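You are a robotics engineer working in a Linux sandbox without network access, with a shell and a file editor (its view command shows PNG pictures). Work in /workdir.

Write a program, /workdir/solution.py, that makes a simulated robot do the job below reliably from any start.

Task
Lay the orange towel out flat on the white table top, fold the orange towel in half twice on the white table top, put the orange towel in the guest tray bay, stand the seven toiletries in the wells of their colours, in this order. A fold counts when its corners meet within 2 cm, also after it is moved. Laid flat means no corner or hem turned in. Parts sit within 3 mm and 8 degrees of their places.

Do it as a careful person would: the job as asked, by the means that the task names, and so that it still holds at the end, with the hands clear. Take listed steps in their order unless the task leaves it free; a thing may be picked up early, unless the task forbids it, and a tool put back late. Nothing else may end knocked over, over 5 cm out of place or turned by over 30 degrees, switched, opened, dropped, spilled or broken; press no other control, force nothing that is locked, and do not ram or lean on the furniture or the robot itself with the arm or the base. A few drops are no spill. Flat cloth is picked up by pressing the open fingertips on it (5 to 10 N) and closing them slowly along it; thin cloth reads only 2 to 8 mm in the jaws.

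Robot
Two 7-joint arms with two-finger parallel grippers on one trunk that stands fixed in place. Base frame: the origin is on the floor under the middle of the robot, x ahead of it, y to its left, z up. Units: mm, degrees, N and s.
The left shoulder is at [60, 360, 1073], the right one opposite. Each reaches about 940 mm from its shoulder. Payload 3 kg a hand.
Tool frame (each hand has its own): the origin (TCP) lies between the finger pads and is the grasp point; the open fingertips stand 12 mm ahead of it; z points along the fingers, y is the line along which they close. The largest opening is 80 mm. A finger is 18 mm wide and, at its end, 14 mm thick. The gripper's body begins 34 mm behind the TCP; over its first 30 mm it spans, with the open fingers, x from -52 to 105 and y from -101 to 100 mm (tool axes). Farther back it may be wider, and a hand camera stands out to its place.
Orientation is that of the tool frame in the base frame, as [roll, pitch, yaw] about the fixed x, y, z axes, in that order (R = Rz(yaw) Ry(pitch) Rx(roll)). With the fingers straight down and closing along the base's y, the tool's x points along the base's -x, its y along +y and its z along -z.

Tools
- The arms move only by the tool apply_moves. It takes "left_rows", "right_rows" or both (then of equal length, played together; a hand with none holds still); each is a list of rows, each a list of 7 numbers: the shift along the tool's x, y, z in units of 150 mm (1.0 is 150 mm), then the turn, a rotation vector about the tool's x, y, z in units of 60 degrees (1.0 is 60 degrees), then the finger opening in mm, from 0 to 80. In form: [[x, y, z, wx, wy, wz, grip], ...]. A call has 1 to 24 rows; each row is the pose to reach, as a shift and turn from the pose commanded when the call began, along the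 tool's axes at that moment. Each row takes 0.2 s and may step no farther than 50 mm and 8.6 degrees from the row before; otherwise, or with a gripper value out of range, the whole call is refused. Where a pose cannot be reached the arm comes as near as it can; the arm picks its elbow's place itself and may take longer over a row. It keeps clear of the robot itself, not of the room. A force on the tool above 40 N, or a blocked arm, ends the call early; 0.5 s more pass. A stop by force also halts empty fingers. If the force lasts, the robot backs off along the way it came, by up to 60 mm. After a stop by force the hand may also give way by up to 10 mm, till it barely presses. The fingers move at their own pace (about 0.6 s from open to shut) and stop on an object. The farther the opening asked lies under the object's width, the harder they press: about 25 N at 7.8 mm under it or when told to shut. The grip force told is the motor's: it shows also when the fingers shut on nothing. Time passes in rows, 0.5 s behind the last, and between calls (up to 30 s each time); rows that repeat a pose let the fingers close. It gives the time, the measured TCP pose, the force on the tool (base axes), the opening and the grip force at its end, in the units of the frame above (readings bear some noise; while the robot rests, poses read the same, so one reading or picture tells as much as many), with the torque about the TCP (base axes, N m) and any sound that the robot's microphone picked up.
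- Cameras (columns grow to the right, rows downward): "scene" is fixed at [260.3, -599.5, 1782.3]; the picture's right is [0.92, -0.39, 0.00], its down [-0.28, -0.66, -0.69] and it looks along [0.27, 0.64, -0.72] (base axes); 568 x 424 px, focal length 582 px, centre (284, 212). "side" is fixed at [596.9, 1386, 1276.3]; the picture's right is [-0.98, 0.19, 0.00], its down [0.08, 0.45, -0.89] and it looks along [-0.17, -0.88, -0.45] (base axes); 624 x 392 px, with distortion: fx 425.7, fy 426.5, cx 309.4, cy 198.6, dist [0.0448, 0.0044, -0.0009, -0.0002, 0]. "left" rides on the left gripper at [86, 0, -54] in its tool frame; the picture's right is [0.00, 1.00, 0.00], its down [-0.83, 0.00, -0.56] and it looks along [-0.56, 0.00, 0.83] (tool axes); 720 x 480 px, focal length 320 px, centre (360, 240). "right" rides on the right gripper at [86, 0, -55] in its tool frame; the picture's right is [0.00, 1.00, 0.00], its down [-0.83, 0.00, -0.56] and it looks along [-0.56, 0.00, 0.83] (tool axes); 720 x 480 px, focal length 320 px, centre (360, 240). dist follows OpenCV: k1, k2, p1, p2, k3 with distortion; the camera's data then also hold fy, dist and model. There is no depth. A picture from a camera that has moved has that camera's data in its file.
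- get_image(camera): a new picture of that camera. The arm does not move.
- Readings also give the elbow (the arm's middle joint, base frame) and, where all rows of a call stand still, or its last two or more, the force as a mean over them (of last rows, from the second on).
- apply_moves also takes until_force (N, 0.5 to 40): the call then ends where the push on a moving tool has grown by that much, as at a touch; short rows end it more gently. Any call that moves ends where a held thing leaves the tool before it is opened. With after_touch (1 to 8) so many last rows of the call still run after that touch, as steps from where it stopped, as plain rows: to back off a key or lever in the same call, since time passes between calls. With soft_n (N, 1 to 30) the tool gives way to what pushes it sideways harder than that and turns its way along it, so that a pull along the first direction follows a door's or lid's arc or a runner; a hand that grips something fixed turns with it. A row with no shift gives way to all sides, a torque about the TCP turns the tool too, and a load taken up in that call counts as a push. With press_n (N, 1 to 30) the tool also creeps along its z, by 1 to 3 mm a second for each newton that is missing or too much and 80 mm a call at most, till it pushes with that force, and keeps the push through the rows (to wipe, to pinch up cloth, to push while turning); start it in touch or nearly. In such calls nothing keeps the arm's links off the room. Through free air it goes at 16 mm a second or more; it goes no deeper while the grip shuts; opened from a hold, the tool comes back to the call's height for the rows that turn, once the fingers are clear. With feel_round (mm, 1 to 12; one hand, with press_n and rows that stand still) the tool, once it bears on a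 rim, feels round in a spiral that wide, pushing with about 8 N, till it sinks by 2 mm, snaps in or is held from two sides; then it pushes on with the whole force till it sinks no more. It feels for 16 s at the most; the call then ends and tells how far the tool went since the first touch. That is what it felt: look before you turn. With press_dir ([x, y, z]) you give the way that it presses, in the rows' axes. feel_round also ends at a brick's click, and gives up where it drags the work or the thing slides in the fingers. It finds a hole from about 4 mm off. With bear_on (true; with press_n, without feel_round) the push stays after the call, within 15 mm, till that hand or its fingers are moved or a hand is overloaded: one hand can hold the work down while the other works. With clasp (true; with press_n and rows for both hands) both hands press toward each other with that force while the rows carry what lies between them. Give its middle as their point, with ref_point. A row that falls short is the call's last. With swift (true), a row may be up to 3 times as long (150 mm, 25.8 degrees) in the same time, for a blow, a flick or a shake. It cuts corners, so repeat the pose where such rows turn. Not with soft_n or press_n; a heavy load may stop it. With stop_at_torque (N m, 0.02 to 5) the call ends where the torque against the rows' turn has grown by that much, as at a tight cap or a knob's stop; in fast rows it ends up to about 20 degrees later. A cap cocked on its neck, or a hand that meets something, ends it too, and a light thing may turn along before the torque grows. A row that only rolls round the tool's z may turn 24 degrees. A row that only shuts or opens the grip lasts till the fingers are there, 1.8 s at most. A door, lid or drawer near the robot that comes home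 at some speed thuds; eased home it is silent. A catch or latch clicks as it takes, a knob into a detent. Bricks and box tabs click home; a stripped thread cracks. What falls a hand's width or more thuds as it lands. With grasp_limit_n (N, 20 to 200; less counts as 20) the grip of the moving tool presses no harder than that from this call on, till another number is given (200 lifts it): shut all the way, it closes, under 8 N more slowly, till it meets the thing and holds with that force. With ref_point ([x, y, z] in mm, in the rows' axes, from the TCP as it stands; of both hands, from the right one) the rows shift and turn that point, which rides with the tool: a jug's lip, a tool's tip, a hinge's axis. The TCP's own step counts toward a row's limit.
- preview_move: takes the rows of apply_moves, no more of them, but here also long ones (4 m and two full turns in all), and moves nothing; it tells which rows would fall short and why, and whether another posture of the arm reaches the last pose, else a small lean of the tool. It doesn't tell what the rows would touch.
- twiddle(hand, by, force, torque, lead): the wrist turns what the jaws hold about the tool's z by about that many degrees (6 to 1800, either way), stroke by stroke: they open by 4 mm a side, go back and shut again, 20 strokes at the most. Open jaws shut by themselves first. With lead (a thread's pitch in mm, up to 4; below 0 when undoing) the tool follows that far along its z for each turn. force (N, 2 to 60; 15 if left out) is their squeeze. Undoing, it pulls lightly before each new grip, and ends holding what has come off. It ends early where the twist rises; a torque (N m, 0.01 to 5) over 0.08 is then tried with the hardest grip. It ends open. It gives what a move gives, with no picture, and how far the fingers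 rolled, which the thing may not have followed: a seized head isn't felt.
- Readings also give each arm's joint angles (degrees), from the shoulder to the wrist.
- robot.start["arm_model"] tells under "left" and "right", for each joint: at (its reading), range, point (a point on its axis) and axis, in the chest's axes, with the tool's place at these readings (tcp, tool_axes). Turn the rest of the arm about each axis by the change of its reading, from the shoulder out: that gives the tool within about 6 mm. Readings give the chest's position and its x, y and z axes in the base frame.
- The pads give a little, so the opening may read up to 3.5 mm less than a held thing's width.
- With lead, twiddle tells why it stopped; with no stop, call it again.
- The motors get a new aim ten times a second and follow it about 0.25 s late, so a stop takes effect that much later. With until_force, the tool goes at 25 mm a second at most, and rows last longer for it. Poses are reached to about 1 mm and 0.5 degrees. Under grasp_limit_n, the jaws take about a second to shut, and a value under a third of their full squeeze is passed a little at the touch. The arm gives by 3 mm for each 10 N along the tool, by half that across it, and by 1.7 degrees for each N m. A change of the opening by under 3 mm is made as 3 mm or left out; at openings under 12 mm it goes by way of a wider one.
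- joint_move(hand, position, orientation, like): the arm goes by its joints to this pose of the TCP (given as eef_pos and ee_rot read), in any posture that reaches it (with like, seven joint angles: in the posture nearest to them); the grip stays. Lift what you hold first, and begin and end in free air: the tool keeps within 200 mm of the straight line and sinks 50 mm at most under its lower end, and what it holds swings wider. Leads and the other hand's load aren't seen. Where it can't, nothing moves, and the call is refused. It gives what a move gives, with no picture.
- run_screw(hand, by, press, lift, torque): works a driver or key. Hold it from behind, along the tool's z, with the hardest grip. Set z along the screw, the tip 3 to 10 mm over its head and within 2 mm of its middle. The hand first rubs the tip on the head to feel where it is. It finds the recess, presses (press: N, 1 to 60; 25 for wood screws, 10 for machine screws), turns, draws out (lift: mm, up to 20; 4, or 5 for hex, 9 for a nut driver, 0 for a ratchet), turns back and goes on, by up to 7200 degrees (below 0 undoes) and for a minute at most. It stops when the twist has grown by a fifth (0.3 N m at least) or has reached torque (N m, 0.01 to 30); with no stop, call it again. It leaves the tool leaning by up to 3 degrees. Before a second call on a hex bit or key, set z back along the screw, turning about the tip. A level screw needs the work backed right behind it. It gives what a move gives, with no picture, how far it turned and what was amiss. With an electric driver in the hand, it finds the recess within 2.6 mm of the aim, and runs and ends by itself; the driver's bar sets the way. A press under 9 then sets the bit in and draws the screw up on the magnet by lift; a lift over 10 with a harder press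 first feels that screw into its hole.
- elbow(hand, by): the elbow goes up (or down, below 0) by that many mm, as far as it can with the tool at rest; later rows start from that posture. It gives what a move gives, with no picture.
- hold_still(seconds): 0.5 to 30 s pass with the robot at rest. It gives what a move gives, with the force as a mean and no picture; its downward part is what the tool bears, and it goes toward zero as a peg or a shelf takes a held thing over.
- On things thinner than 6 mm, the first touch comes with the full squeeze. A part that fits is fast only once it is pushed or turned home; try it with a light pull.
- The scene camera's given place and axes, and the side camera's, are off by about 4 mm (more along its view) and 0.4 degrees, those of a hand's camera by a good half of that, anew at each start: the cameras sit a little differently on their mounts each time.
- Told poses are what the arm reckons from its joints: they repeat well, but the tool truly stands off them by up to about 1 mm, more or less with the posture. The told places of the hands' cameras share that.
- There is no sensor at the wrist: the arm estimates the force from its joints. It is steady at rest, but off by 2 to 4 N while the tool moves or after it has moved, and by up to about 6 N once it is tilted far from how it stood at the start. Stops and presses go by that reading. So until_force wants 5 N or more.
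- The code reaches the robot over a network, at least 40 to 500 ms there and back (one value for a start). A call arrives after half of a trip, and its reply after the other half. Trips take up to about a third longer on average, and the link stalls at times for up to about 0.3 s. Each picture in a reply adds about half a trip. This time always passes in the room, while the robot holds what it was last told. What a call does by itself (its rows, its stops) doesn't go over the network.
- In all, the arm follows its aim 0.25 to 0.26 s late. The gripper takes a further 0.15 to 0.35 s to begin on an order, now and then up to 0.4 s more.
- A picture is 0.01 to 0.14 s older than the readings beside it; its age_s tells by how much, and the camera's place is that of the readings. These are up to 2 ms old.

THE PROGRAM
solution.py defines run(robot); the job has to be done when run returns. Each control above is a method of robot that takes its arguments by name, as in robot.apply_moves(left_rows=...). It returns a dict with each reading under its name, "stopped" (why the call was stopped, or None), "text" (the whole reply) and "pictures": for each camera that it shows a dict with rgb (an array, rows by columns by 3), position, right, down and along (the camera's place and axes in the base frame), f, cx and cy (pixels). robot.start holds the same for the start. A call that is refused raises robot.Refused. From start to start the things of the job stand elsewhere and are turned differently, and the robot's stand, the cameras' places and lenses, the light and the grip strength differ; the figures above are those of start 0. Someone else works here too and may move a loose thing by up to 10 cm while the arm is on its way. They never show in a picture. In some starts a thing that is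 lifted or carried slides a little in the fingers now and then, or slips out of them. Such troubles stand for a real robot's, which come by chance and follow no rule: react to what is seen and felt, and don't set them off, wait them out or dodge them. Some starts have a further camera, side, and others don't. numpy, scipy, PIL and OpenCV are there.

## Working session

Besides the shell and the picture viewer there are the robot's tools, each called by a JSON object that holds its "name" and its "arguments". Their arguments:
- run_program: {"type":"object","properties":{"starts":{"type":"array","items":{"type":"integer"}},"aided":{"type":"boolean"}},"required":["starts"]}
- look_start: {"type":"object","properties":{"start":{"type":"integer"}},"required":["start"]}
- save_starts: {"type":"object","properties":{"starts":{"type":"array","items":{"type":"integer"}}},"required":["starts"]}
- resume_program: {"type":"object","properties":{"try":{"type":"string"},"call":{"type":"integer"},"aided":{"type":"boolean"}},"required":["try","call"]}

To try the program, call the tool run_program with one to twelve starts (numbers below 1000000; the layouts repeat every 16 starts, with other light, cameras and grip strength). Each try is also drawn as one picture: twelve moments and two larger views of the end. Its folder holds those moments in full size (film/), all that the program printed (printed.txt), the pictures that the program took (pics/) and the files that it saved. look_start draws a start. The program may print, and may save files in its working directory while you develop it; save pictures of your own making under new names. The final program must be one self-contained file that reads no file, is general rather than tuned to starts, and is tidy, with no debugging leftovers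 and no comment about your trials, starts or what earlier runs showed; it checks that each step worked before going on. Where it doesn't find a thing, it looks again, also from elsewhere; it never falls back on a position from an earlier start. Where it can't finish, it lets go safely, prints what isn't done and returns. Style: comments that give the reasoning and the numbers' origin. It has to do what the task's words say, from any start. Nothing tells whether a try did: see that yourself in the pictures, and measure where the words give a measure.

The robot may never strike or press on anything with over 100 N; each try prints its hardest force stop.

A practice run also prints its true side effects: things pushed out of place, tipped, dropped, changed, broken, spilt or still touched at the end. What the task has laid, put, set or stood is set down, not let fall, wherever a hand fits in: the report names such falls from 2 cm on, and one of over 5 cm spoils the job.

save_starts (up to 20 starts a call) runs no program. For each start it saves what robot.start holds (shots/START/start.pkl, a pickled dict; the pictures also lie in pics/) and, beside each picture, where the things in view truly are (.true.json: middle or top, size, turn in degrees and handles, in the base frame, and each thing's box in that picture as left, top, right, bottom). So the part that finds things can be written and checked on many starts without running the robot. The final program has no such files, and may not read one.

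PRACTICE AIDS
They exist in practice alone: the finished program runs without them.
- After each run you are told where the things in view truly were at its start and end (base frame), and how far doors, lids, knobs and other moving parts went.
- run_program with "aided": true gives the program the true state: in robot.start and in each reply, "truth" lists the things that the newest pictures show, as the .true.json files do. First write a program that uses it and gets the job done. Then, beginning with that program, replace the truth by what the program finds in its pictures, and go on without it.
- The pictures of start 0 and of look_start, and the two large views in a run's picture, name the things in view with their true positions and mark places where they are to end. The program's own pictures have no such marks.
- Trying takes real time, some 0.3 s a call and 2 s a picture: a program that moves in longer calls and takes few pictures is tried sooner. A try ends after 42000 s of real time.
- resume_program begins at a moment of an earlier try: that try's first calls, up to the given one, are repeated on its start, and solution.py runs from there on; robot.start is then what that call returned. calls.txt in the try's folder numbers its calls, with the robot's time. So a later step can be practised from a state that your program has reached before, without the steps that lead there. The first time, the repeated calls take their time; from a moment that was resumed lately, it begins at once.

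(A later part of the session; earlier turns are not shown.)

{"name": "run_program", "arguments": {"starts": [81,82,86,87,88,90,91,101], "aided": true}}

```text
start 81: the program ran to its end; ended at 543 s after 244 calls; force stops 0; side effects: none; picture: runs/054_start81/film.png
truly, at the start (base frame, mm): orange towel middle [577.0, 56.0, 762.0], its own corners [[526.0, 19.0, 743.0], [616.0, -50.0, 744.0], [628.0, 205.0, 744.0], [507.0, 12.0, 760.0]], 25% lying open; white table top top [665.0, -60.0, 740.0], turned -90.0 degrees; guest tray bay top [540.0, -318.0, 746.0], turned -90.0 degrees; green shampoo miniature middle [824.0, -285.0, 782.0], turned -127.0 degrees; yellow conditioner miniature middle [835.0, -74.0, 782.0], turned 84.0 degrees; blue shower gel miniature middle [728.0, -164.0, 777.0], turned 76.0 degrees; pink body lotion miniature middle [848.0, -455.0, 777.0], turned 170.0 degrees; purple bath foam miniature middle [841.0, -349.0, 785.0], turned -29.0 degrees; white hand wash miniature middle [888.0, -296.0, 779.0], turned -32.0 degrees; red face cream pot middle [749.0, -223.0, 765.0], turned 104.0 degrees; bamboo guest tray middle [540.0, -350.0, 753.0], turned -90.0 degrees; hand towel middle [932.0, -105.0, 965.0], its own corners [[937.0, -246.0, 828.0], [944.0, 35.0, 835.0], [924.0, 27.0, 853.0], [924.0, -244.0, 859.0]], 8% lying open
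truly, at the end (base frame, mm): orange towel middle [541.0, -317.0, 758.0], its own corners [[666.0, -266.0, 755.0], [666.0, -255.0, 749.0], [662.0, -268.0, 769.0], [666.0, -269.0, 761.0]], 26% lying open; white table top top [665.0, -60.0, 740.0], turned -90.0 degrees; guest tray bay top [540.0, -318.0, 746.0], turned -90.0 degrees; green shampoo miniature middle [676.0, -468.0, 788.0], turned -57.0 degrees; yellow conditioner miniature middle [629.0, -468.0, 788.0], turned 43.0 degrees; blue shower gel miniature middle [585.0, -468.0, 783.0], turned 106.0 degrees; pink body lotion miniature middle [541.0, -467.0, 783.0], turned 139.0 degrees; purple bath foam miniature middle [496.0, -468.0, 790.0], turned 13.0 degrees; white hand wash miniature middle [451.0, -468.0, 785.0], turned -2.0 degrees; red face cream pot middle [406.0, -467.0, 771.0], turned 63.0 degrees; folded pyjama top middle [587.0, 693.0, 771.0], turned -89.0 degrees; folded pyjama top middle [590.0, 698.0, 750.0], turned -91.0 degrees

start 82: the program ran to its end; ended at 1008 s after 401 calls; force stops 0; side effects: none; picture: runs/054_start82/film.png
truly, at the start (base frame, mm): orange towel middle [484.0, 142.0, 763.0], its own corners [[437.0, 98.0, 743.0], [525.0, 34.0, 745.0], [534.0, 290.0, 744.0], [413.0, 103.0, 769.0]], 25% lying open; white table top top [565.0, 40.0, 740.0], turned -90.0 degrees; guest tray bay top [440.0, -218.0, 746.0], turned -90.0 degrees; green shampoo miniature middle [712.0, 6.0, 782.0], turned -133.0 degrees; yellow conditioner miniature middle [801.0, -187.0, 782.0], turned 49.0 degrees; blue shower gel miniature middle [690.0, -220.0, 777.0], turned 156.0 degrees; pink body lotion miniature middle [605.0, -490.0, 777.0], turned 99.0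 degrees; purple bath foam miniature middle [830.0, -397.0, 785.0], turned -3.0 degrees; white hand wash miniature middle [547.0, -37.0, 779.0], turned -98.0 degrees; red face cream pot middle [719.0, -88.0, 765.0], turned -111.0 degrees; hand towel middle [832.0, -6.0, 965.0], its own corners [[837.0, -146.0, 828.0], [844.0, 134.0, 835.0], [824.0, 126.0, 853.0], [824.0, -144.0, 859.0]], 8% lying open
truly, at the end (base frame, mm): orange towel middle [438.0, -222.0, 759.0], its own corners [[565.0, -163.0, 749.0], [562.0, -170.0, 756.0], [558.0, -166.0, 761.0], [556.0, -159.0, 771.0]], 26% lying open; white table top top [565.0, 40.0, 740.0], turned -90.0 degrees; guest tray bay top [440.0, -218.0, 746.0], turned -90.0 degrees; green shampoo miniature middle [575.0, -368.0, 788.0], turned -134.0 degrees; yellow conditioner miniature middle [529.0, -368.0, 788.0], turned 59.0 degrees; blue shower gel miniature middle [485.0, -368.0, 783.0], turned -165.0 degrees; pink body lotion miniature middle [441.0, -368.0, 783.0], turned 99.0 degrees; purple bath foam miniature middle [395.0, -367.0, 790.0], turned 136.0 degrees; white hand wash miniature middle [351.0, -368.0, 785.0], turned -78.0 degrees; red face cream pot middle [304.0, -368.0, 771.0], turned 129.0 degrees; folded pyjama top middle [487.0, 793.0, 771.0], turned -89.0 degrees; folded pyjama top middle [490.0, 797.0, 750.0], turned -91.0 degrees
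Starting over, since a layer slipped from the fingers.

start 86: the program ran to its end; ended at 511 s after 229 calls; force stops 0; side effects: none; picture: runs/054_start86/film.png
truly, at the start (base frame, mm): orange towel middle [567.0, 155.0, 758.0], its own corners [[503.0, 119.0, 743.0], [579.0, 35.0, 743.0], [664.0, 288.0, 744.0], [428.0, 244.0, 744.0]], 32% lying open; white table top top [665.0, -60.0, 740.0], turned -90.0 degrees; guest tray bay top [540.0, -318.0, 746.0], turned -90.0 degrees; green shampoo miniature middle [929.0, -421.0, 782.0], turned -33.0 degrees; yellow conditioner miniature middle [826.0, -351.0, 782.0], turned 142.0 degrees; blue shower gel miniature middle [820.0, -219.0, 777.0], turned -80.0 degrees; pink body lotion miniature middle [745.0, -366.0, 777.0], turned 168.0 degrees; purple bath foam miniature middle [738.0, -484.0, 785.0], turned -38.0 degrees; white hand wash miniature middle [706.0, -134.0, 779.0], turned -15.0 degrees; red face cream pot middle [831.0, -423.0, 765.0], turned 140.0 degrees; bamboo guest tray middle [540.0, -350.0, 753.0], turned -90.0 degrees; hand towel middle [932.0, -105.0, 965.0], its own corners [[937.0, -246.0, 828.0], [944.0, 35.0, 835.0], [924.0, 27.0, 853.0], [924.0, -244.0, 859.0]], 8% lying open
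truly, at the end (base frame, mm): orange towel middle [542.0, -322.0, 760.0], its own corners [[665.0, -270.0, 749.0], [669.0, -279.0, 757.0], [665.0, -275.0, 761.0], [666.0, -268.0, 770.0]], 26% lying open; white table top top [665.0, -60.0, 740.0], turned -90.0 degrees; guest tray bay top [540.0, -318.0, 746.0], turned -90.0 degrees; green shampoo miniature middle [675.0, -467.0, 788.0], turned 67.0 degrees; yellow conditioner miniature middle [630.0, -468.0, 788.0], turned 142.0 degrees; blue shower gel miniature middle [585.0, -467.0, 783.0], turned -81.0 degrees; pink body lotion miniature middle [540.0, -468.0, 783.0], turned 138.0 degrees; purple bath foam miniature middle [496.0, -468.0, 790.0], turned 2.0 degrees; white hand wash miniature middle [450.0, -467.0, 785.0], turned 25.0 degrees; red face cream pot middle [405.0, -467.0, 771.0], turned 140.0 degrees; folded pyjama top middle [587.0, 693.0, 771.0], turned -89.0 degrees; folded pyjama top middle [590.0, 698.0, 750.0], turned -91.0 degrees

start 87: the program ran to its end; ended at 582 s after 254 calls; force stops 1, the hardest at 40 N; side effects: none; picture: runs/054_start87/film.png
truly, at the start (base frame, mm): orange towel middle [614.0, 132.0, 762.0], its own corners [[567.0, 91.0, 743.0], [654.0, 28.0, 746.0], [674.0, 274.0, 744.0], [499.0, 113.0, 747.0]], 25% lying open; white table top top [665.0, 40.0, 740.0], turned -90.0 degrees; guest tray bay top [540.0, -218.0, 746.0], turned -90.0 degrees; green shampoo miniature middle [776.0, -479.0, 782.0], turned 21.0 degrees; yellow conditioner miniature middle [830.0, -80.0, 782.0], turned -157.0 degrees; blue shower gel miniature middle [708.0, -464.0, 777.0], turned -96.0 degrees; pink body lotion miniature middle [887.0, -230.0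, 777.0], turned -93.0 degrees; purple bath foam miniature middle [627.0, -34.0, 785.0], turned -129.0 degrees; white hand wash miniature middle [833.0, -169.0, 779.0], turned 66.0 degrees; red face cream pot middle [844.0, -293.0, 765.0], turned 17.0 degrees; bamboo guest tray middle [540.0, -250.0, 753.0], turned -90.0 degrees; hand towel middle [932.0, -5.0, 965.0], its own corners [[937.0, -146.0, 828.0], [944.0, 135.0, 835.0], [924.0, 127.0, 853.0], [924.0, -144.0, 859.0]], 8% lying open
truly, at the end (base frame, mm): orange towel middle [537.0, -217.0, 759.0], its own corners [[661.0, -161.0, 755.0], [661.0, -160.0, 749.0], [654.0, -159.0, 770.0], [662.0, -161.0, 763.0]], 26% lying open; white table top top [665.0, 40.0, 740.0], turned -90.0 degrees; guest tray bay top [540.0, -218.0, 746.0], turned -90.0 degrees; green shampoo miniature middle [676.0, -367.0, 788.0], turned 21.0 degrees; yellow conditioner miniature middle [630.0, -368.0, 788.0], turned -116.0 degrees; blue shower gel miniature middle [586.0, -367.0, 783.0], turned -76.0 degrees; pink body lotion miniature middle [539.0, -368.0, 783.0], turned -67.0 degrees; purple bath foam miniature middle [495.0, -367.0, 790.0], turned 79.0 degrees; white hand wash miniature middle [450.0, -367.0, 785.0], turned -4.0 degrees; red face cream pot middle [405.0, -368.0, 771.0], turned 57.0 degrees; folded pyjama top middle [587.0, 793.0, 771.0], turned -89.0 degrees; folded pyjama top middle [590.0, 798.0, 750.0], turned -91.0 degrees

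start 88: the program ran to its end; ended at 606 s after 261 calls; force stops 0; side effects: none; picture: runs/054_start88/film.png
truly, at the start (base frame, mm): orange towel middle [489.0, 142.0, 761.0], its own corners [[402.0, 111.0, 743.0], [507.0, 34.0, 743.0], [617.0, 247.0, 743.0], [377.0, 255.0, 744.0]], 28% lying open; white table top top [615.0, -60.0, 740.0], turned -90.0 degrees; guest tray bay top [490.0, -318.0, 746.0], turned -90.0 degrees; green shampoo miniature middle [695.0, -291.0, 782.0], turned 138.0 degrees; yellow conditioner miniature middle [800.0, -334.0, 782.0], turned -166.0 degrees; blue shower gel miniature middle [737.0, -470.0, 777.0], turned 0.0 degrees; pink body lotion miniature middle [712.0, -64.0, 777.0], turned 33.0 degrees; purple bath foam miniature middle [696.0, -403.0, 785.0], turned 43.0 degrees; white hand wash miniature middle [754.0, 17.0, 779.0], turned -45.0 degrees; red face cream pot middle [862.0, -495.0, 765.0], turned 133.0 degrees; bamboo guest tray middle [490.0, -350.0, 753.0], turned -90.0 degrees
truly, at the end (base frame, mm): orange towel middle [492.0, -313.0, 759.0], its own corners [[617.0, -254.0, 751.0], [617.0, -263.0, 756.0], [611.0, -266.0, 761.0], [613.0, -259.0, 770.0]], 26% lying open; white table top top [615.0, -60.0, 740.0], turned -90.0 degrees; guest tray bay top [490.0, -318.0, 746.0], turned -90.0 degrees; green shampoo miniature middle [625.0, -467.0, 788.0], turned 108.0 degrees; yellow conditioner miniature middle [579.0, -467.0, 788.0], turned 153.0 degrees; blue shower gel miniature middle [535.0, -468.0, 783.0], turned -80.0 degrees; pink body lotion miniature middle [490.0, -468.0, 783.0], turned 33.0 degrees; purple bath foam miniature middle [445.0, -468.0, 790.0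], turned 83.0 degrees; white hand wash miniature middle [400.0, -468.0, 785.0], turned -6.0 degrees; red face cream pot middle [354.0, -468.0, 771.0], turned -147.0 degrees; folded pyjama top middle [537.0, 693.0, 771.0], turned -89.0 degrees; folded pyjama top middle [540.0, 697.0, 750.0], turned -91.0 degrees; bamboo guest tray middle [490.0, -350.0, 753.0], turned -90.0 degrees

start 90: the program ran to its end; ended at 668 s after 250 calls; force stops 0; side effects: none; picture: runs/054_start90/film.png
truly, at the start (base frame, mm): orange towel middle [689.0, 70.0, 762.0], its own corners [[625.0, 47.0, 743.0], [682.0, -41.0, 744.0], [805.0, 195.0, 744.0], [581.0, 97.0, 763.0]], 27% lying open; white table top top [715.0, -60.0, 740.0], turned -90.0 degrees; guest tray bay top [590.0, -318.0, 746.0], turned -90.0 degrees; green shampoo miniature middle [793.0, -366.0, 782.0], turned -135.0 degrees; yellow conditioner miniature middle [883.0, -309.0, 782.0], turned 124.0 degrees; blue shower gel miniature middle [889.0, -125.0, 777.0], turned 74.0 degrees; pink body lotion miniature middle [838.0, -206.0, 777.0], turned -99.0 degrees; purple bath foam miniature middle [856.0, -440.0, 785.0], turned -33.0 degrees; white hand wash miniature middle [716.0, -174.0, 779.0], turned -153.0 degrees; red face cream pot middle [788.0, -58.0, 765.0], turned 176.0 degrees; bamboo guest tray middle [590.0, -350.0, 753.0], turned -90.0 degrees; hand towel middle [982.0, -106.0, 965.0], its own corners [[987.0, -246.0, 828.0], [994.0, 34.0, 835.0], [974.0, 26.0, 853.0], [974.0, -244.0, 859.0]], 8% lying open
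truly, at the end (base frame, mm): orange towel middle [592.0, -313.0, 758.0], its own corners [[707.0, -244.0, 755.0], [708.0, -243.0, 749.0], [705.0, -252.0, 771.0], [716.0, -252.0, 760.0]], 26% lying open; white table top top [715.0, -60.0, 740.0], turned -90.0 degrees; guest tray bay top [590.0, -318.0, 746.0], turned -90.0 degrees; green shampoo miniature middle [725.0, -468.0, 788.0], turned -135.0 degrees; yellow conditioner miniature middle [680.0, -468.0, 788.0], turned 153.0 degrees; blue shower gel miniature middle [634.0, -468.0, 783.0], turned 65.0 degrees; pink body lotion miniature middle [591.0, -468.0, 783.0], turned -99.0 degrees; purple bath foam miniature middle [545.0, -468.0, 790.0], turned 16.0 degrees; white hand wash miniature middle [500.0, -467.0, 785.0], turned -153.0 degrees; red face cream pot middle [455.0, -468.0, 771.0], turned 176.0 degrees; folded pyjama top middle [637.0, 693.0, 771.0], turned -89.0 degrees; folded pyjama top middle [640.0, 697.0, 750.0], turned -91.0 degrees

start 91: the program ran to its end; ended at 846 s after 362 calls; force stops 0; side effects: none; picture: runs/054_start91/film.png
truly, at the start (base frame, mm): orange towel middle [479.0, 157.0, 759.0], its own corners [[443.0, 102.0, 743.0], [538.0, 50.0, 747.0], [512.0, 310.0, 744.0], [312.0, 180.0, 744.0]], 33% lying open; white table top top [615.0, -60.0, 740.0], turned -90.0 degrees; guest tray bay top [490.0, -318.0, 746.0], turned -90.0 degrees; green shampoo miniature middle [600.0, -561.0, 782.0], turned 118.0 degrees; yellow conditioner miniature middle [744.0, -355.0, 782.0], turned 34.0 degrees; blue shower gel miniature middle [877.0, -425.0, 777.0], turned 71.0 degrees; pink body lotion miniature middle [846.0, -256.0, 777.0], turned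 -168.0 degrees; purple bath foam miniature middle [680.0, -150.0, 785.0], turned -50.0 degrees; white hand wash miniature middle [732.0, 17.0, 779.0], turned -22.0 degrees; red face cream pot middle [699.0, -80.0, 765.0], turned 75.0 degrees; bamboo guest tray middle [490.0, -350.0, 753.0], turned -90.0 degrees; hand towel middle [882.0, -106.0, 965.0], its own corners [[887.0, -246.0, 828.0], [894.0, 35.0, 835.0], [874.0, 27.0, 853.0], [874.0, -244.0, 859.0]], 8% lying open
truly, at the end (base frame, mm): orange towel middle [486.0, -316.0, 760.0], its own corners [[602.0, -257.0, 755.0], [610.0, -252.0, 749.0], [607.0, -256.0, 771.0], [606.0, -260.0, 760.0]], 26% lying open; white table top top [615.0, -60.0, 740.0], turned -90.0 degrees; guest tray bay top [490.0, -318.0, 746.0], turned -90.0 degrees; green shampoo miniature middle [625.0, -468.0, 788.0], turned -172.0 degrees; yellow conditioner miniature middle [581.0, -468.0, 788.0], turned 34.0 degrees; blue shower gel miniature middle [535.0, -467.0, 783.0], turned 70.0 degrees; pink body lotion miniature middle [891.0, -271.0, 756.0], turned -109.0 degrees; purple bath foam miniature middle [680.0, -150.0, 785.0], turned -50.0 degrees; white hand wash miniature middle [400.0, -467.0, 785.0], turned 18.0 degrees; red face cream pot middle [355.0, -468.0, 771.0], turned 95.0 degrees; folded pyjama top middle [537.0, 693.0, 771.0], turned -89.0 degrees; folded pyjama top middle [540.0, 698.0, 750.0], turned -91.0 degrees; bamboo guest tray middle [490.0, -350.0, 753.0], turned -90.0 degrees
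Not done: not every toiletry stands in its well.

start 101: the program ran to its end; ended at 583 s after 252 calls; force stops 0; side effects: none; picture: runs/054_start101/film.png
truly, at the start (base frame, mm): orange towel middle [497.0, 103.0, 764.0], its own corners [[428.0, 78.0, 743.0], [514.0, -4.0, 743.0], [567.0, 233.0, 743.0], [391.0, 96.0, 743.0]], 24% lying open; white table top top [565.0, 40.0, 740.0], turned -90.0 degrees; guest tray bay top [440.0, -218.0, 746.0], turned -90.0 degrees; green shampoo miniature middle [753.0, -338.0, 782.0], turned -30.0 degrees; yellow conditioner miniature middle [803.0, -104.0, 782.0], turned -153.0 degrees; blue shower gel miniature middle [732.0, 40.0, 777.0], turned 66.0 degrees; pink body lotion miniature middle [702.0, -223.0, 777.0], turned -153.0 degrees; purple bath foam miniature middle [773.0, -182.0, 785.0], turned -51.0 degrees; white hand wash miniature middle [596.0, -59.0, 779.0], turned -47.0 degrees; red face cream pot middle [818.0, -257.0, 765.0], turned 159.0 degrees; hand towel middle [832.0, -6.0, 965.0], its own corners [[837.0, -146.0, 828.0], [844.0, 135.0, 835.0], [824.0, 127.0, 853.0], [824.0, -144.0, 859.0]], 8% lying open; bamboo guest tray middle [440.0, -250.0, 753.0], turned -90.0 degrees
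truly, at the end (base frame, mm): orange towel middle [436.0, -218.0, 759.0], its own corners [[558.0, -162.0, 755.0], [558.0, -158.0, 749.0], [554.0, -159.0, 768.0], [561.0, -163.0, 760.0]], 26% lying open; white table top top [565.0, 40.0, 740.0], turned -90.0 degrees; guest tray bay top [440.0, -218.0, 746.0], turned -90.0 degrees; green shampoo miniature middle [576.0, -367.0, 788.0], turned 0.0 degrees; yellow conditioner miniature middle [530.0, -368.0, 788.0], turned -143.0 degrees; blue shower gel miniature middle [484.0, -368.0, 783.0], turned 26.0 degrees; pink body lotion miniature middle [440.0, -368.0, 783.0], turned -164.0 degrees; purple bath foam miniature middle [394.0, -367.0, 790.0], turned -23.0 degrees; white hand wash miniature middle [350.0, -368.0, 785.0], turned -27.0 degrees; red face cream pot middle [305.0, -368.0, 771.0], turned -71.0 degrees; folded pyjama top middle [487.0, 793.0, 771.0], turned -89.0 degrees; folded pyjama top middle [490.0, 798.0, 750.0], turned -91.0 degrees
```

```bash
cd /workdir; python3 st.py runs/054_* 2>&1 | cut -c1-220; grep -n "TROUBLE\|choice\|TRUTH [a-z]" runs/054_start91/log.txt | cut -c1-150 | head -120
```

```text
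24:     TRUTH red face cream pot [765.0, -115.0, 798.0] 0
26:     TRUTH red face cream pot [766.0, -115.0, 765.0] 0
35:     TRUTH white hand wash miniature [765.0, -206.0, 801.0] 0
37:     TRUTH white hand wash miniature [765.0, -206.0, 779.0] 0
212:choice ('yellow', 'right', 0) []
219:     TRUTH yellow conditioner miniature [578.0, -467.0, 830.0] 0
221:     TRUTH yellow conditioner miniature [578.0, -466.0, 822.0] 0
226:     TRUTH yellow conditioner miniature [581.0, -467.0, 822.0] 0
228:     TRUTH yellow conditioner miniature [581.0, -468.0, 788.0] 0
232:choice ('green', 'right', 0) []
239:     TRUTH green shampoo miniature [624.0, -466.0, 847.0] 0
243:     TRUTH green shampoo miniature [624.0, -467.0, 821.0] 0
249:     TRUTH green shampoo miniature [625.0, -468.0, 788.0] 0
253:choice ('blue', 'right', 22) []
260:     TRUTH blue shower gel miniature [533.0, -469.0, 846.0] 0
265:     TRUTH blue shower gel miniature [532.0, -468.0, 816.0] 0
270:     TRUTH blue shower gel miniature [535.0, -468.0, 816.0] 0
272:     TRUTH blue shower gel miniature [535.0, -467.0, 783.0] 0
276:choice ('pink', 'right', 30) []
283:     TRUTH pink body lotion miniature [891.0, -271.0, 756.0] 90
286:TROUBLE a bottle slipped in the fingers
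302:choice ('red', 'right', -25) ['pink']
309:     TRUTH red face cream pot [714.0, -255.0, 765.0] 0
312:TROUBLE a bottle slipped in the fingers
328:choice ('red', 'right', -15) ['pink']
335:     TRUTH red face cream pot [644.0, -572.0, 808.0] 0
337:     TRUTH red face cream pot [565.0, -570.0, 765.0] 0
340:TROUBLE a bottle slipped in the fingers
356:choice ('red', 'right', 12) ['pink']
363:     TRUTH red face cream pot [421.0, -575.0, 765.0] 0
366:TROUBLE a bottle slipped in the fingers
387:choice ('red', 'right', 22) ['pink']
393:     TRUTH red face cream pot [421.0, -577.0, 765.0] 0
395:     TRUTH red face cream pot [416.0, -577.0, 765.0] 0
398:TROUBLE a bottle slipped in the fingers
416:choice ('red', 'right', -15) ['pink']
423:     TRUTH red face cream pot [355.0, -469.0, 813.0] 0
425:     TRUTH red face cream pot [355.0, -469.0, 805.0] 0
431:     TRUTH red face cream pot [355.0, -468.0, 771.0] 0
435:choice ('white', 'right', 0) ['pink']
443:     TRUTH white hand wash miniature [765.0, -203.0, 779.0] 0
445:     TRUTH white hand wash miniature [551.0, -569.0, 801.0] 0
447:     TRUTH white hand wash miniature [400.0, -465.0, 827.0] 0
449:     TRUTH white hand wash miniature [400.0, -465.0, 820.0] 0
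454:     TRUTH white hand wash miniature [400.0, -467.0, 819.0] 0
456:     TRUTH white hand wash miniature [400.0, -467.0, 785.0] 0
460:choice None ['pink']
464:TROUBLE the lying pink bottle cannot be grasped
474:choice None ['pink']
478:TROUBLE the lying pink bottle cannot be grasped
488:choice None ['pink']
492:TROUBLE the lying pink bottle cannot be grasped
502:choice None ['pink']
506:TROUBLE the lying pink bottle cannot be grasped
516:choice None ['pink']
520:TROUBLE the lying pink bottle cannot be grasped
530:choice None ['pink']
534:TROUBLE the lying pink bottle cannot be grasped
544:choice None ['pink']
548:TROUBLE the lying pink bottle cannot be grasped
558:choice None ['pink']
562:TROUBLE the lying pink bottle cannot be grasped
572:choice None ['pink']
576:TROUBLE the lying pink bottle cannot be grasped
586:choice None ['pink']
590:TROUBLE the lying pink bottle cannot be grasped
600:choice None ['pink']
604:TROUBLE the lying pink bottle cannot be grasped
614:choice None ['pink']
618:TROUBLE the lying pink bottle cannot be grasped
628:choice None ['pink']
632:TROUBLE the lying pink bottle cannot be grasped
642:choice None ['pink']
646:TROUBLE the lying pink bottle cannot be grasped
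656:choice None ['pink']
660:TROUBLE the lying pink bottle cannot be grasped
670:choice None ['pink']
674:TROUBLE the lying pink bottle cannot be grasped
684:choice None ['pink']
688:TROUBLE the lying pink bottle cannot be grasped
698:choice None ['pink']
702:TROUBLE the lying pink bottle cannot be grasped
712:choice None ['pink']
716:TROUBLE the lying pink bottle cannot be grasped
726:choice None ['pink']
730:TROUBLE the lying pink bottle cannot be grasped
```

View /workdir/runs/054_start91/film.png

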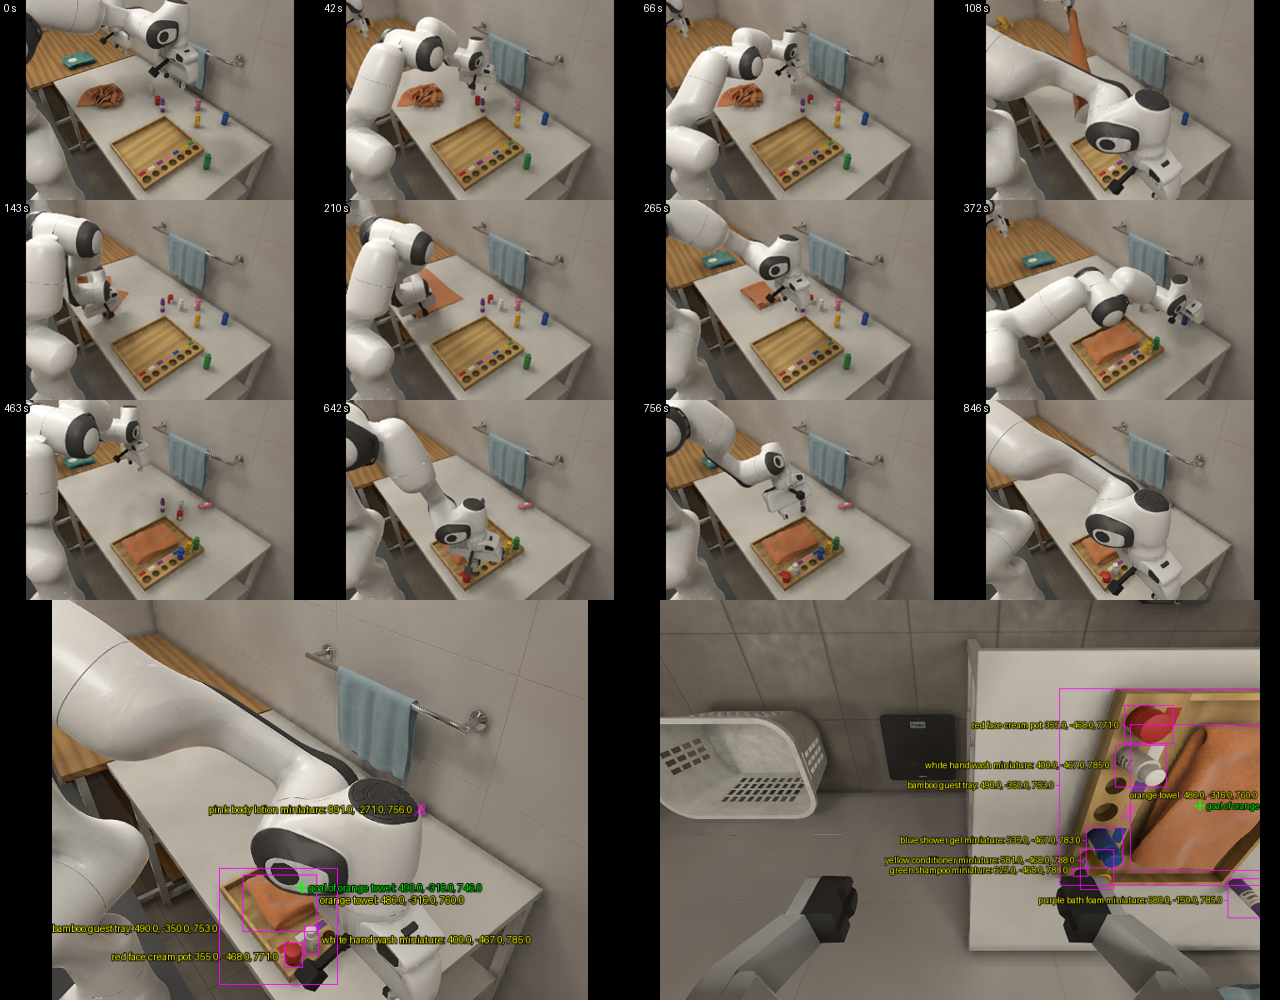

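```bash
cd /workdir; sed -n 276,286p runs/054_start91/log.txt | cut -c1-230; echo ...; sed -n 302,312p runs/054_start91/log.txt | cut -c1-230; echo ...; sed -n 328,340p runs/054_start91/log.txt | cut -c1-230;  echo ...; sed -n 356,366p runs/054_start91/log.txt | cut -c1-230; echo ...; sed -n 387,398p runs/054_start91/log.txt | cut -c1-230; echo; sed -n 460,464p runs/054_start91/log.txt | cut -c1-230; tail -12 runs/054_start91/log.txt | cut -c1-200; cat st.py
```

```text
choice ('pink', 'right', 30) []
[165] apply 3s t=397.1  R [ 807.3 -255.1  858.8] [-180.   30. -170.] F [ 1.   0.5 -0.4] gap 80.0 [ -4  44  11  98 -24  10  15] 
[166] get_i 1s t=None {'camera': 'right'} 
[167] apply 1s t=399.6  R [ 811.4 -255.9  859.4] [-180.   30. -170.] F [ 0.7  0.8 -1.4] gap 51.9 [ -4  44  11  97 -24  10  15] 
[168] apply 7s t=403.1 {'until_force': 6} R [ 846.4 -255.1  797.3] [-180.   30. -170.] F [-0.2  2.2 -3.1] gap 51.9 [ -2  57  10  84 -23  11  13] 
[169] apply 2s t=405.0  R [ 846.4 -255.1  797.2] [-180.   30. -170.] F [-0.1  2.2 -3.3] gap 31.0 [ -2  57  10  84 -23  11  13] 
[170] apply 8s t=406.7  R [ 827.6 -257.8  865.4] [-180.   30. -170.] F [ 1.   0.2 -2.9] gap 2.0 [ -5  46  13  93 -25  12  14] row 5 (right hand): the held thing left the tool
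     TRUTH pink body lotion miniature [891.0, -271.0, 756.0] 90
[171] apply 2s t=408.8  R [ 827.3 -258.3  866.5] [-180.   30. -170.] F [ 0.7  0.  -2.5] gap 79.5 [ -6  46  13  93 -25  13  14] 
[172] apply 1s t=410.8  R [ 775.8 -257.5  954.5] [-180.   30. -170.] F [ 1.   0.4 -2.3] gap 79.5 [-10  29  18 108 -22  15  13] 
TROUBLE a bottle slipped in the fingers
...
choice ('red', 'right', -25) ['pink']
[181] apply 10s t=433.4  R [ 764.5 -115.4  860.5] [-180.  -25.  -90.] F [-1.5  0.1 -1.6] gap 79.5 [ 13  61  22  57 -42  80 -51] 
[182] get_i 3s t=None {'camera': 'right'} 
[183] apply 16s t=435.4  R [ 765.5 -115.3  860.8] [-180.  -25.  -90.] F [-1.9  0.8 -1.8] gap 53.6 [ 13  61  22  56 -42  80 -51] 
[184] apply 32s t=439.2 {'until_force': 6} R [ 765.9 -114.9  785.2] [-180.  -25.  -90.] F [ 1.1  1.2 -0.1] gap 53.6 [ 14  69  19  53 -43  76 -50] 
[185] apply 18s t=441.0  R [ 765.9 -115.1  785.1] [-180.  -25.  -90.] F [ 1.1  1.2 -0.1] gap 32.2 [ 14  69  19  53 -43  76 -50] 
[186] apply 33s t=444.7  R [ 724.5 -285.6  835. ] [-180.  -25. -104.] F [0.5 1.4 1.1] gap 0.0 [ -4  47  20  86 -40  68 -42] row 14 (right hand): the held thing left the tool
     TRUTH red face cream pot [714.0, -255.0, 765.0] 0
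[187] apply 1s t=446.5  R [ 724.7 -285.8  835.5] [-180.  -25. -104.] F [1.1 1.6 0.2] gap 79.8 [ -4  46  20  86 -40  68 -42] 
[188] apply 1s t=448.5  R [ 724.2 -285.2  924.3] [-180.  -25. -104.] F [ 0.  -0.1 -1.3] gap 79.8 [ -4  38  21  86 -36  74 -46] 
TROUBLE a bottle slipped in the fingers
...
choice ('red', 'right', -15) ['pink']
[197] apply 3s t=469.3  R [ 711.2 -255.6  859.7] [-180.  -15.   90.] F [ 1.9  0.5 -1. ] gap 79.8 [ -6  35  14 103  10  42  88] 
[198] get_i 1s t=None {'camera': 'right'} 
[199] apply 1s t=471.9  R [ 713.  -255.   859.9] [-180.  -15.   90.] F [ 1.1  0.2 -1.5] gap 53.9 [ -6  35  14 103  10  42  88] 
[200] apply 3s t=475.7 {'until_force': 6} R [ 713.  -254.8  783.9] [-180.  -15.   90.] F [ 1.3 -1.  -0.1] gap 53.9 [ -5  44  13 101  10  35  86] 
[201] apply 2s t=477.5  R [ 713.3 -255.   784. ] [-180.  -15.   90.] F [ 1.6 -1.1  0.1] gap 32.2 [ -5  44  13 101  10  36  86] 
[202] apply 7s t=483.3  R [ 644.  -571.5  827.4] [-180.  -15.  122.] F [ 2.2  0.7 -1.6] gap 32.2 [-33  38  13 100   1  55  35] 
     TRUTH red face cream pot [644.0, -572.0, 808.0] 0
[203] apply 2s t=485.4  R [ 547.1 -572.2  827.6] [180. -15. 145.] F [ 0.7 -0.6 -0.8] gap 0.0 [-38  27  14 120  -4  49  14] row 8 (right hand): the held thing left the tool
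     TRUTH red face cream pot [565.0, -570.0, 765.0] 0
[204] apply 1s t=487.2  R [ 546.8 -571.7  829.1] [180. -15. 145.] F [ 0.5 -0.5 -0.9] gap 79.8 [-38  27  14 120  -4  49  14] 
[205] apply 1s t=489.1  R [ 546.9 -572.1  917.9] [180. -15. 145.] F [ 1.9 -0.1 -1.5] gap 79.8 [-38  17  14 119  -1  60  12] 
TROUBLE a bottle slipped in the fingers
...
choice ('red', 'right', 12) ['pink']
[214] apply 4s t=512.2  R [ 564.5 -571.   859.8] [ 180.   12. -130.] F [-0.4 -0.1 -0.8] gap 79.8 [-48  20  23 130   7  29 -83] 
[215] get_i 1s t=None {'camera': 'right'} 
[216] apply 2s t=515.2  R [ 565.7 -571.2  859.9] [ 180.   12. -130.] F [ 0.   0.1 -1.1] gap 53.9 [-49  20  24 130   8  29 -83] 
[217] apply 3s t=519.0 {'until_force': 6} R [ 565.2 -571.3  784.1] [ 180.   12. -130.] F [0.7 0.  0.1] gap 53.9 [-46  31  20 128   5  20 -83] 
[218] apply 2s t=520.9  R [ 565.2 -571.2  783.8] [ 180.   12. -130.] F [0.6 0.3 2.6] gap 32.2 [-46  31  20 128   5  20 -83] 
[219] apply 4s t=523.9  R [ 395.7 -562.4  806.6] [-180.   12.  -98.] F [ 0.8 -0.9 -1.1] gap 0.0 [ -65   13   31  153   11   21 -127] row 11 (right hand): the held thing left the tool
     TRUTH red face cream pot [421.0, -575.0, 765.0] 0
[220] apply 1s t=525.7  R [ 395.9 -562.7  807.6] [180.  12. -99.] F [ 1.2 -1.  -0.8] gap 79.8 [ -65   12   31  153   11   21 -127] 
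[221] apply 1s t=527.7  R [ 395.7 -562.8  896.7] [-180.   12.  -99.] F [ 0.6  0.  -2.2] gap 79.8 [ -66   -6   33  153   23   39 -133] 
TROUBLE a bottle slipped in the fingers
...
choice ('red', 'right', 22) ['pink']
[235] apply 3s t=556.2  R [ 419.9 -576.5  861.5] [-180.   22. -180.] F [0.2 0.1 0.4] gap 79.8 [  17    5  -40  154   81   12 -102] 
[236] get_i 1s t=None {'camera': 'right'} 
[237] apply 1s t=558.9  R [ 419.  -576.5  861.3] [-180.   22. -180.] F [ 0.8  0.6 -0.2] gap 53.6 [  17    5  -40  154   81   12 -102] 
[238] apply 3s t=562.8 {'until_force': 6} R [ 419.7 -576.4  785.2] [-180.   22. -180.] F [-0.4  0.1 -1. ] gap 53.6 [  18   25  -40  146  109   23 -124] 
[239] apply 1s t=564.4  R [ 419.6 -576.4  785.3] [-180.   22. -180.] F [-0.3  0.  -0.9] gap 32.2 [  18   25  -40  146  109   23 -124] 
     TRUTH red face cream pot [421.0, -577.0, 765.0] 0
[240] apply 2s t=566.5  R [ 416.9 -573.4  840.8] [-180.   21. -156.] F [ 0.3 -0.4 -1.7] gap 0.0 [  17    9  -45  152   74   23 -120] row 7 (right hand): the held thing left the tool
     TRUTH red face cream pot [416.0, -577.0, 765.0] 0
[241] apply 1s t=568.3  R [ 417.  -573.5  841.7] [-180.   21. -156.] F [ 1.1  0.1 -1.5] gap 79.5 [  17    9  -45  152   74   23 -120] 
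[242] apply 1s t=570.2  R [ 416.9 -572.9  931.1] [-180.   21. -156.] F [ 0.1 -1.7 -2.8] gap 79.5 [  5 -15 -40 159  22  22 -78] 
TROUBLE a bottle slipped in the fingers

choice None ['pink']
[282] apply 3s t=655.9  R [ 736.6 -296.2  951.3] [180.  10. 180.] F [ 0.3 -1.  -1.3] gap 80.0 [-18  28  26 104 -18  42  17] 
[283] get_i 1s t=None {'camera': 'right'} 
   lying [ 850.4 -258.9  756. ] [ 0.9 -0.3  0. ] 0.75
TROUBLE the lying pink bottle cannot be grasped
   lying [ 850.3 -258.6  756. ] [ 0.9 -0.3  0. ] 0.74
TROUBLE the lying pink bottle cannot be grasped
[360] apply 3s t=841.7  R [ 488.  -342.5  968. ] [180. -34. -90.] F [-0.2  0.1 -1.2] gap 80.0 [-42 -11  55 144 -31  54 -57] 
[361] get_i 1s t=None {'camera': 'right'} 
   well red [-1.9 -1.   0. ] 0.93
   well blue [ 0.4 -0.5  0. ] 0.9
   well pink [-12. -12.   0.] 0.0
   well white [-1.5  0.3  0. ] 0.8
   well yellow [ 1.8 -0.6  0. ] 0.83
   well green [ 1.8 -0.8  0. ] 0.83
   well purple [-12. -12.   0.] 0.0
[362] apply 2s t=846.1  R [ 340.2 -680.4 1020.6] [180.   0. 180.] F [-0.6  0.5 -2.2] gap 80.0 [-59 -18  10 146   4  52 -52] 
import sys,re,glob,json,numpy as np
# st.py run... : corner offsets per stage, layers ordered L1..L4
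for run in sys.argv[1:]:
  for d in sorted(glob.glob(f'runs/{run}_start*')):
   whole=open(d+'/log.txt').read()
   cuts=[m.start() for m in re.finditer(r'^RESULT flat',whole,re.M)] or [0]
   for a,b in zip(cuts,cuts[1:]+[len(whole)]):
    R={}; txt=whole[a:b]
    for m in re.finditer(r'^RESULT (\w+) (\d+) (\d+) (.*?) (\[\[.*\]\])',txt,re.M): R.setdefault(m[1],(np.array(json.loads(m[5]),float),m[2],m[3]))
    o=d[5:].replace('_start','/')+' '
    if 'flat' in R: o+=f"flat@{R['flat'][1]} "
    if 'fold1' in R:
        K=R['fold1'][0]; i=np.argsort(K[:,1]); r=sorted(i[:2],key=lambda j:K[j,2]); l=sorted(i[2:],key=lambda j:K[j,2])
        if 'flat' in R:
            F=R['flat'][0]; r=sorted(r,key=lambda j:-F[j,0]); l=sorted(l,key=lambda j:-F[j,0])
        L=[r[0],r[1],l[1],l[0]]
        f=lambda v:'(%+d %+d)'%tuple(v)
        o+=f"f1@{R['fold1'][1]} R{f((K[L[1]]-K[L[0]])[:2])} L{f((K[L[2]]-K[L[3]])[:2])}"
        for tag in ('fold2','bay','drag','fail'):
            if tag in R:
                K=R[tag][0][L]; D=(K-K[0])[1:,:2]; sp=np.linalg.norm(K[:,None,:2]-K[None,:,:2],axis=-1).max()
                D=np.c_[D[:,1],D[:,0]] if K[0,1]<R['fold1'][0][:,1].min()-100 else np.c_[D[:,0],-D[:,1]]
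                o+=f" | {tag}@{R[tag][1]} {''.join(map(f,D)) } ={sp:.0f}"
    g=re.findall(r'gap (1?\d\.\d) ',txt[txt.find('RESULT fold2'):]) if 'bay' in R else []
    print(re.sub(r'@\d+','',o) if len(sys.argv)>2 else o, 'gap',*(g[:1]+g[-1:]))
   print('     ', *[t[:60] for t in re.findall(r'(?:Trouble:|TROUBLE) (.*)',whole)], sep=' / ') if re.search('Trouble:|TROUBLE',whole) else 0
```

```bash
cd /workdir; python3 st.py 054 | cut -c1-220; grep -n "force" runs/054_start87/log.txt | grep -v until_force | cut -c1-260; grep -n "TROUBLE" runs/054_start8[127]/log.txt runs/054_start88/log.txt runs/054_start90/log.txt runs/054_start101/log.txt runs/054_start86/log.txt; cat plan_sim.py
```

```text
054/101 flat@54 f1@72 R(-1 +5) L(+0 -14) | fold2@88 (+2 -4)(-2 +0)(+0 -7) =7 | bay@103 (-4 +0)(-5 +3)(-1 -4) =8 gap 12.5 11.0
      / no clear way to grasp the yellow bottle
054/81 flat@74 f1@92 R(-1 +3) L(+3 -12) | fold2@108 (+1 -3)(-2 -1)(-5 -3) =6 | bay@123 (-11 +0)(-14 +0)(-13 -4) =14 gap 12.9 11.6
054/82 flat@76 f1@98 R(-2 -3) L(+6 -13) | fold2@114 (+0 +4)(-2 +5)(-9 +2) =9 | bay@127 (+18 +33)(+13 +42)(+11 +41) =44 gap 10.1 3.6
054/82 flat@216 f1@237 R(+1 +7) L(-4 -15) | fold2@256 (+2 -6)(+4 -11)(+9 -12) =15 | bay@274 (-7 -3)(-3 -7)(+4 -9) =13 gap 11.5 11.2
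      / a layer slipped from the fingers / the kite shows no second corner
054/86 flat@61 f1@79 R(-3 +6) L(-6 -17) | fold2@95 (-2 -5)(+1 -10)(+5 -7) =10 | bay@111 (-9 +4)(-5 +0)(+2 +1) =11 gap 12.5 11.3
      / no clear way to grasp the green bottle
054/87 flat@67 f1@85 R(-1 +3) L(+4 -11) | fold2@101 (+2 -3)(+1 -2)(-2 -8) =8 | bay@118 (-1 +0)(-1 +1)(+1 -7) =8 gap 19.9 16.5
      / a bottle slipped in the fingers / a bottle slipped in the fingers
054/88 flat@100 f1@118 R(+1 +3) L(-1 -16) | fold2@134 (+2 -3)(-1 -6)(+2 -6) =6 | bay@151 (-9 +0)(-12 -6)(-5 -4) =13 gap 13.0 11.5
054/90 flat@77 f1@95 R(+1 -3) L(+4 -9) | fold2@111 (+2 +2)(-5 +9)(-8 +0) =10 | bay@127 (-1 -1)(-9 +8)(-9 -3) =12 gap 14.5 12.1
054/91 flat@72 f1@90 R(-7 +8) L(+0 -17) | fold2@106 (-4 -8)(-5 -5)(-6 -5) =9 | bay@122 (-5 -8)(-8 -4)(-4 -3) =9 gap 12.5 0.0
      / a bottle slipped in the fingers / a bottle slipped in the fingers / a bottle slipped in the fingers / a bottle slipped in the fingers / a bottle slipped in the fingers / the lying pink bottle cannot be grasped / 
383:[230] apply 2s t=528.9  R [730.8 -81.7 829.4] [ 180.   12. -179.] F [0.  1.8 4.2] gap 16.7 [ 15  45   9  93 -19  32  34] row 6 (right hand): the force on the tool passed its limit at 40 N (the readings are from after the stop)
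runs/054_start82/log.txt:214:TROUBLE a layer slipped from the fingers
runs/054_start82/log.txt:270:TROUBLE the kite shows no second corner
runs/054_start87/log.txt:361:TROUBLE a bottle slipped in the fingers
runs/054_start87/log.txt:385:TROUBLE a bottle slipped in the fingers
runs/054_start101/log.txt:355:TROUBLE no clear way to grasp the yellow bottle
runs/054_start86/log.txt:327:TROUBLE no clear way to grasp the green bottle
# offline: runs the Stocker's planning on true places, with the moves stubbed out
import sys, json, glob, time, importlib.util, numpy as np, collections
spec=importlib.util.spec_from_file_location('sol','solution.py'); S=importlib.util.module_from_spec(spec); spec.loader.exec_module(S)
S.log=lambda *a:None
def things(n):
    T={}
    for f in glob.glob(f'shots/{n}/pics/*.true.json'):
        for t in json.load(open(f))['things']: T[t['name']]=t
    return T
class A: pass
def make(n, jitter=None):
    T=things(n); tx,ty,_=T['white table top']['top']
    arms=A(); arms.free_x=tx+328-230; arms.pose={h:np.array([340,680*S.SIDE[h],1020,0,0,0,80.]) for h in S.HANDS}
    r=S.Room(arms); r.near,r.far,r.left,r.right=tx-328,tx+328,ty+598,ty-598
    r.tray=S.Tray([tx-125,ty-290],0.,['red','white','purple','pink','blue','yellow','green'])
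    ys=np.arange(r.right-100,r.left+100,10.); r.bare_wall=ys[(ys<ty-186-35)|(ys>ty+95+35)]
    for k,t in T.items():
        c=k.split()[0]
        if c in S.BOTTLES and 'table' not in k: r.loose[c]=np.array([*t['centre'][:2],740.]),S.UP
    assert len(r.loose)==7,(n,r.loose.keys())
    if jitter is not None:
        name=jitter.choice(list(r.loose))
        for _ in range(200):
            p=r.loose[name][0]+[*(jitter.uniform(40,100)*S.heading(jitter.uniform(0,360))),0]
            if p[0]<r.far-35 and p[1]>r.right+35 and np.any(np.abs(r.tray.local(p[:2]))>S.Tray.HALF+25) and all(S.norm(p-q[0])>45 for m,q in r.loose.items() if m!=name):
                r.loose[name]=p,S.UP; break
    return r
def stub(st, out):
    room=st.room
    def take(name,hand,pitch):
        assert st.take_pose(hand,name,pitch)[1] is not None
        foot,_=room.loose.pop(name); st.hand,st.bottle,st.pitch,st.hang=hand,S.BOTTLES[name],pitch,st.hold_height(S.BOTTLES[name])
        room.arms.pose[hand][:2]=foot[:2]; out.append(f'{name[:3]}{hand[0].upper()}{pitch or ""}')
    def insert():
        assert st.put_pose(st.hand,st.bottle.name,st.pitch,room.obstacles())[1] is not None
        room.seated.add(st.bottle.name); st.bottle=None
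    def let_go(*a): st.bottle=None; out[-1]='('+out[-1]+')'
    st.take,st.insert,st.let_go=take,insert,let_go
    st.bring=st.lower=lambda *a,**k:0
    room.check_wells=lambda:None
    known=dict(room.loose)
    def scan(): raise SystemError('rescan')
    room.scan=scan
def sim(n,jitter=None):
    r=make(n,jitter); st=S.Stocker(r); out=[]; stub(st,out); t=time.time()
    f=S.Folder(r,st)
    try:
        f.clear_site(); site=r.site; out.append('|')
        bay=r.tray.point(S.Tray.BAY); r.cloth=S.grid(bay[0]+np.arange(-125,126,20),bay[1]+np.arange(-80,81,20),760).reshape(-1,3)
        r.site=None; r.bay_top=S.Tray.FLOOR+18
        st.run(); res='ok'
    except (S.Trouble,SystemError) as e: res='FAIL '+str(e)+str({k:v[0][:2].round().tolist() for k,v in r.loose.items()})
    return f'{n} {site} {" ".join(out)} {res} {time.time()-t:.0f}s'
if __name__=='__main__':
    reps=int(sys.argv[1])
    for n in map(int,sys.argv[2:] or range(16)):
        if not reps: print(sim(n),flush=True)
        for k in range(reps): print(sim(n,np.random.default_rng(100*n+k)),flush=True)
```

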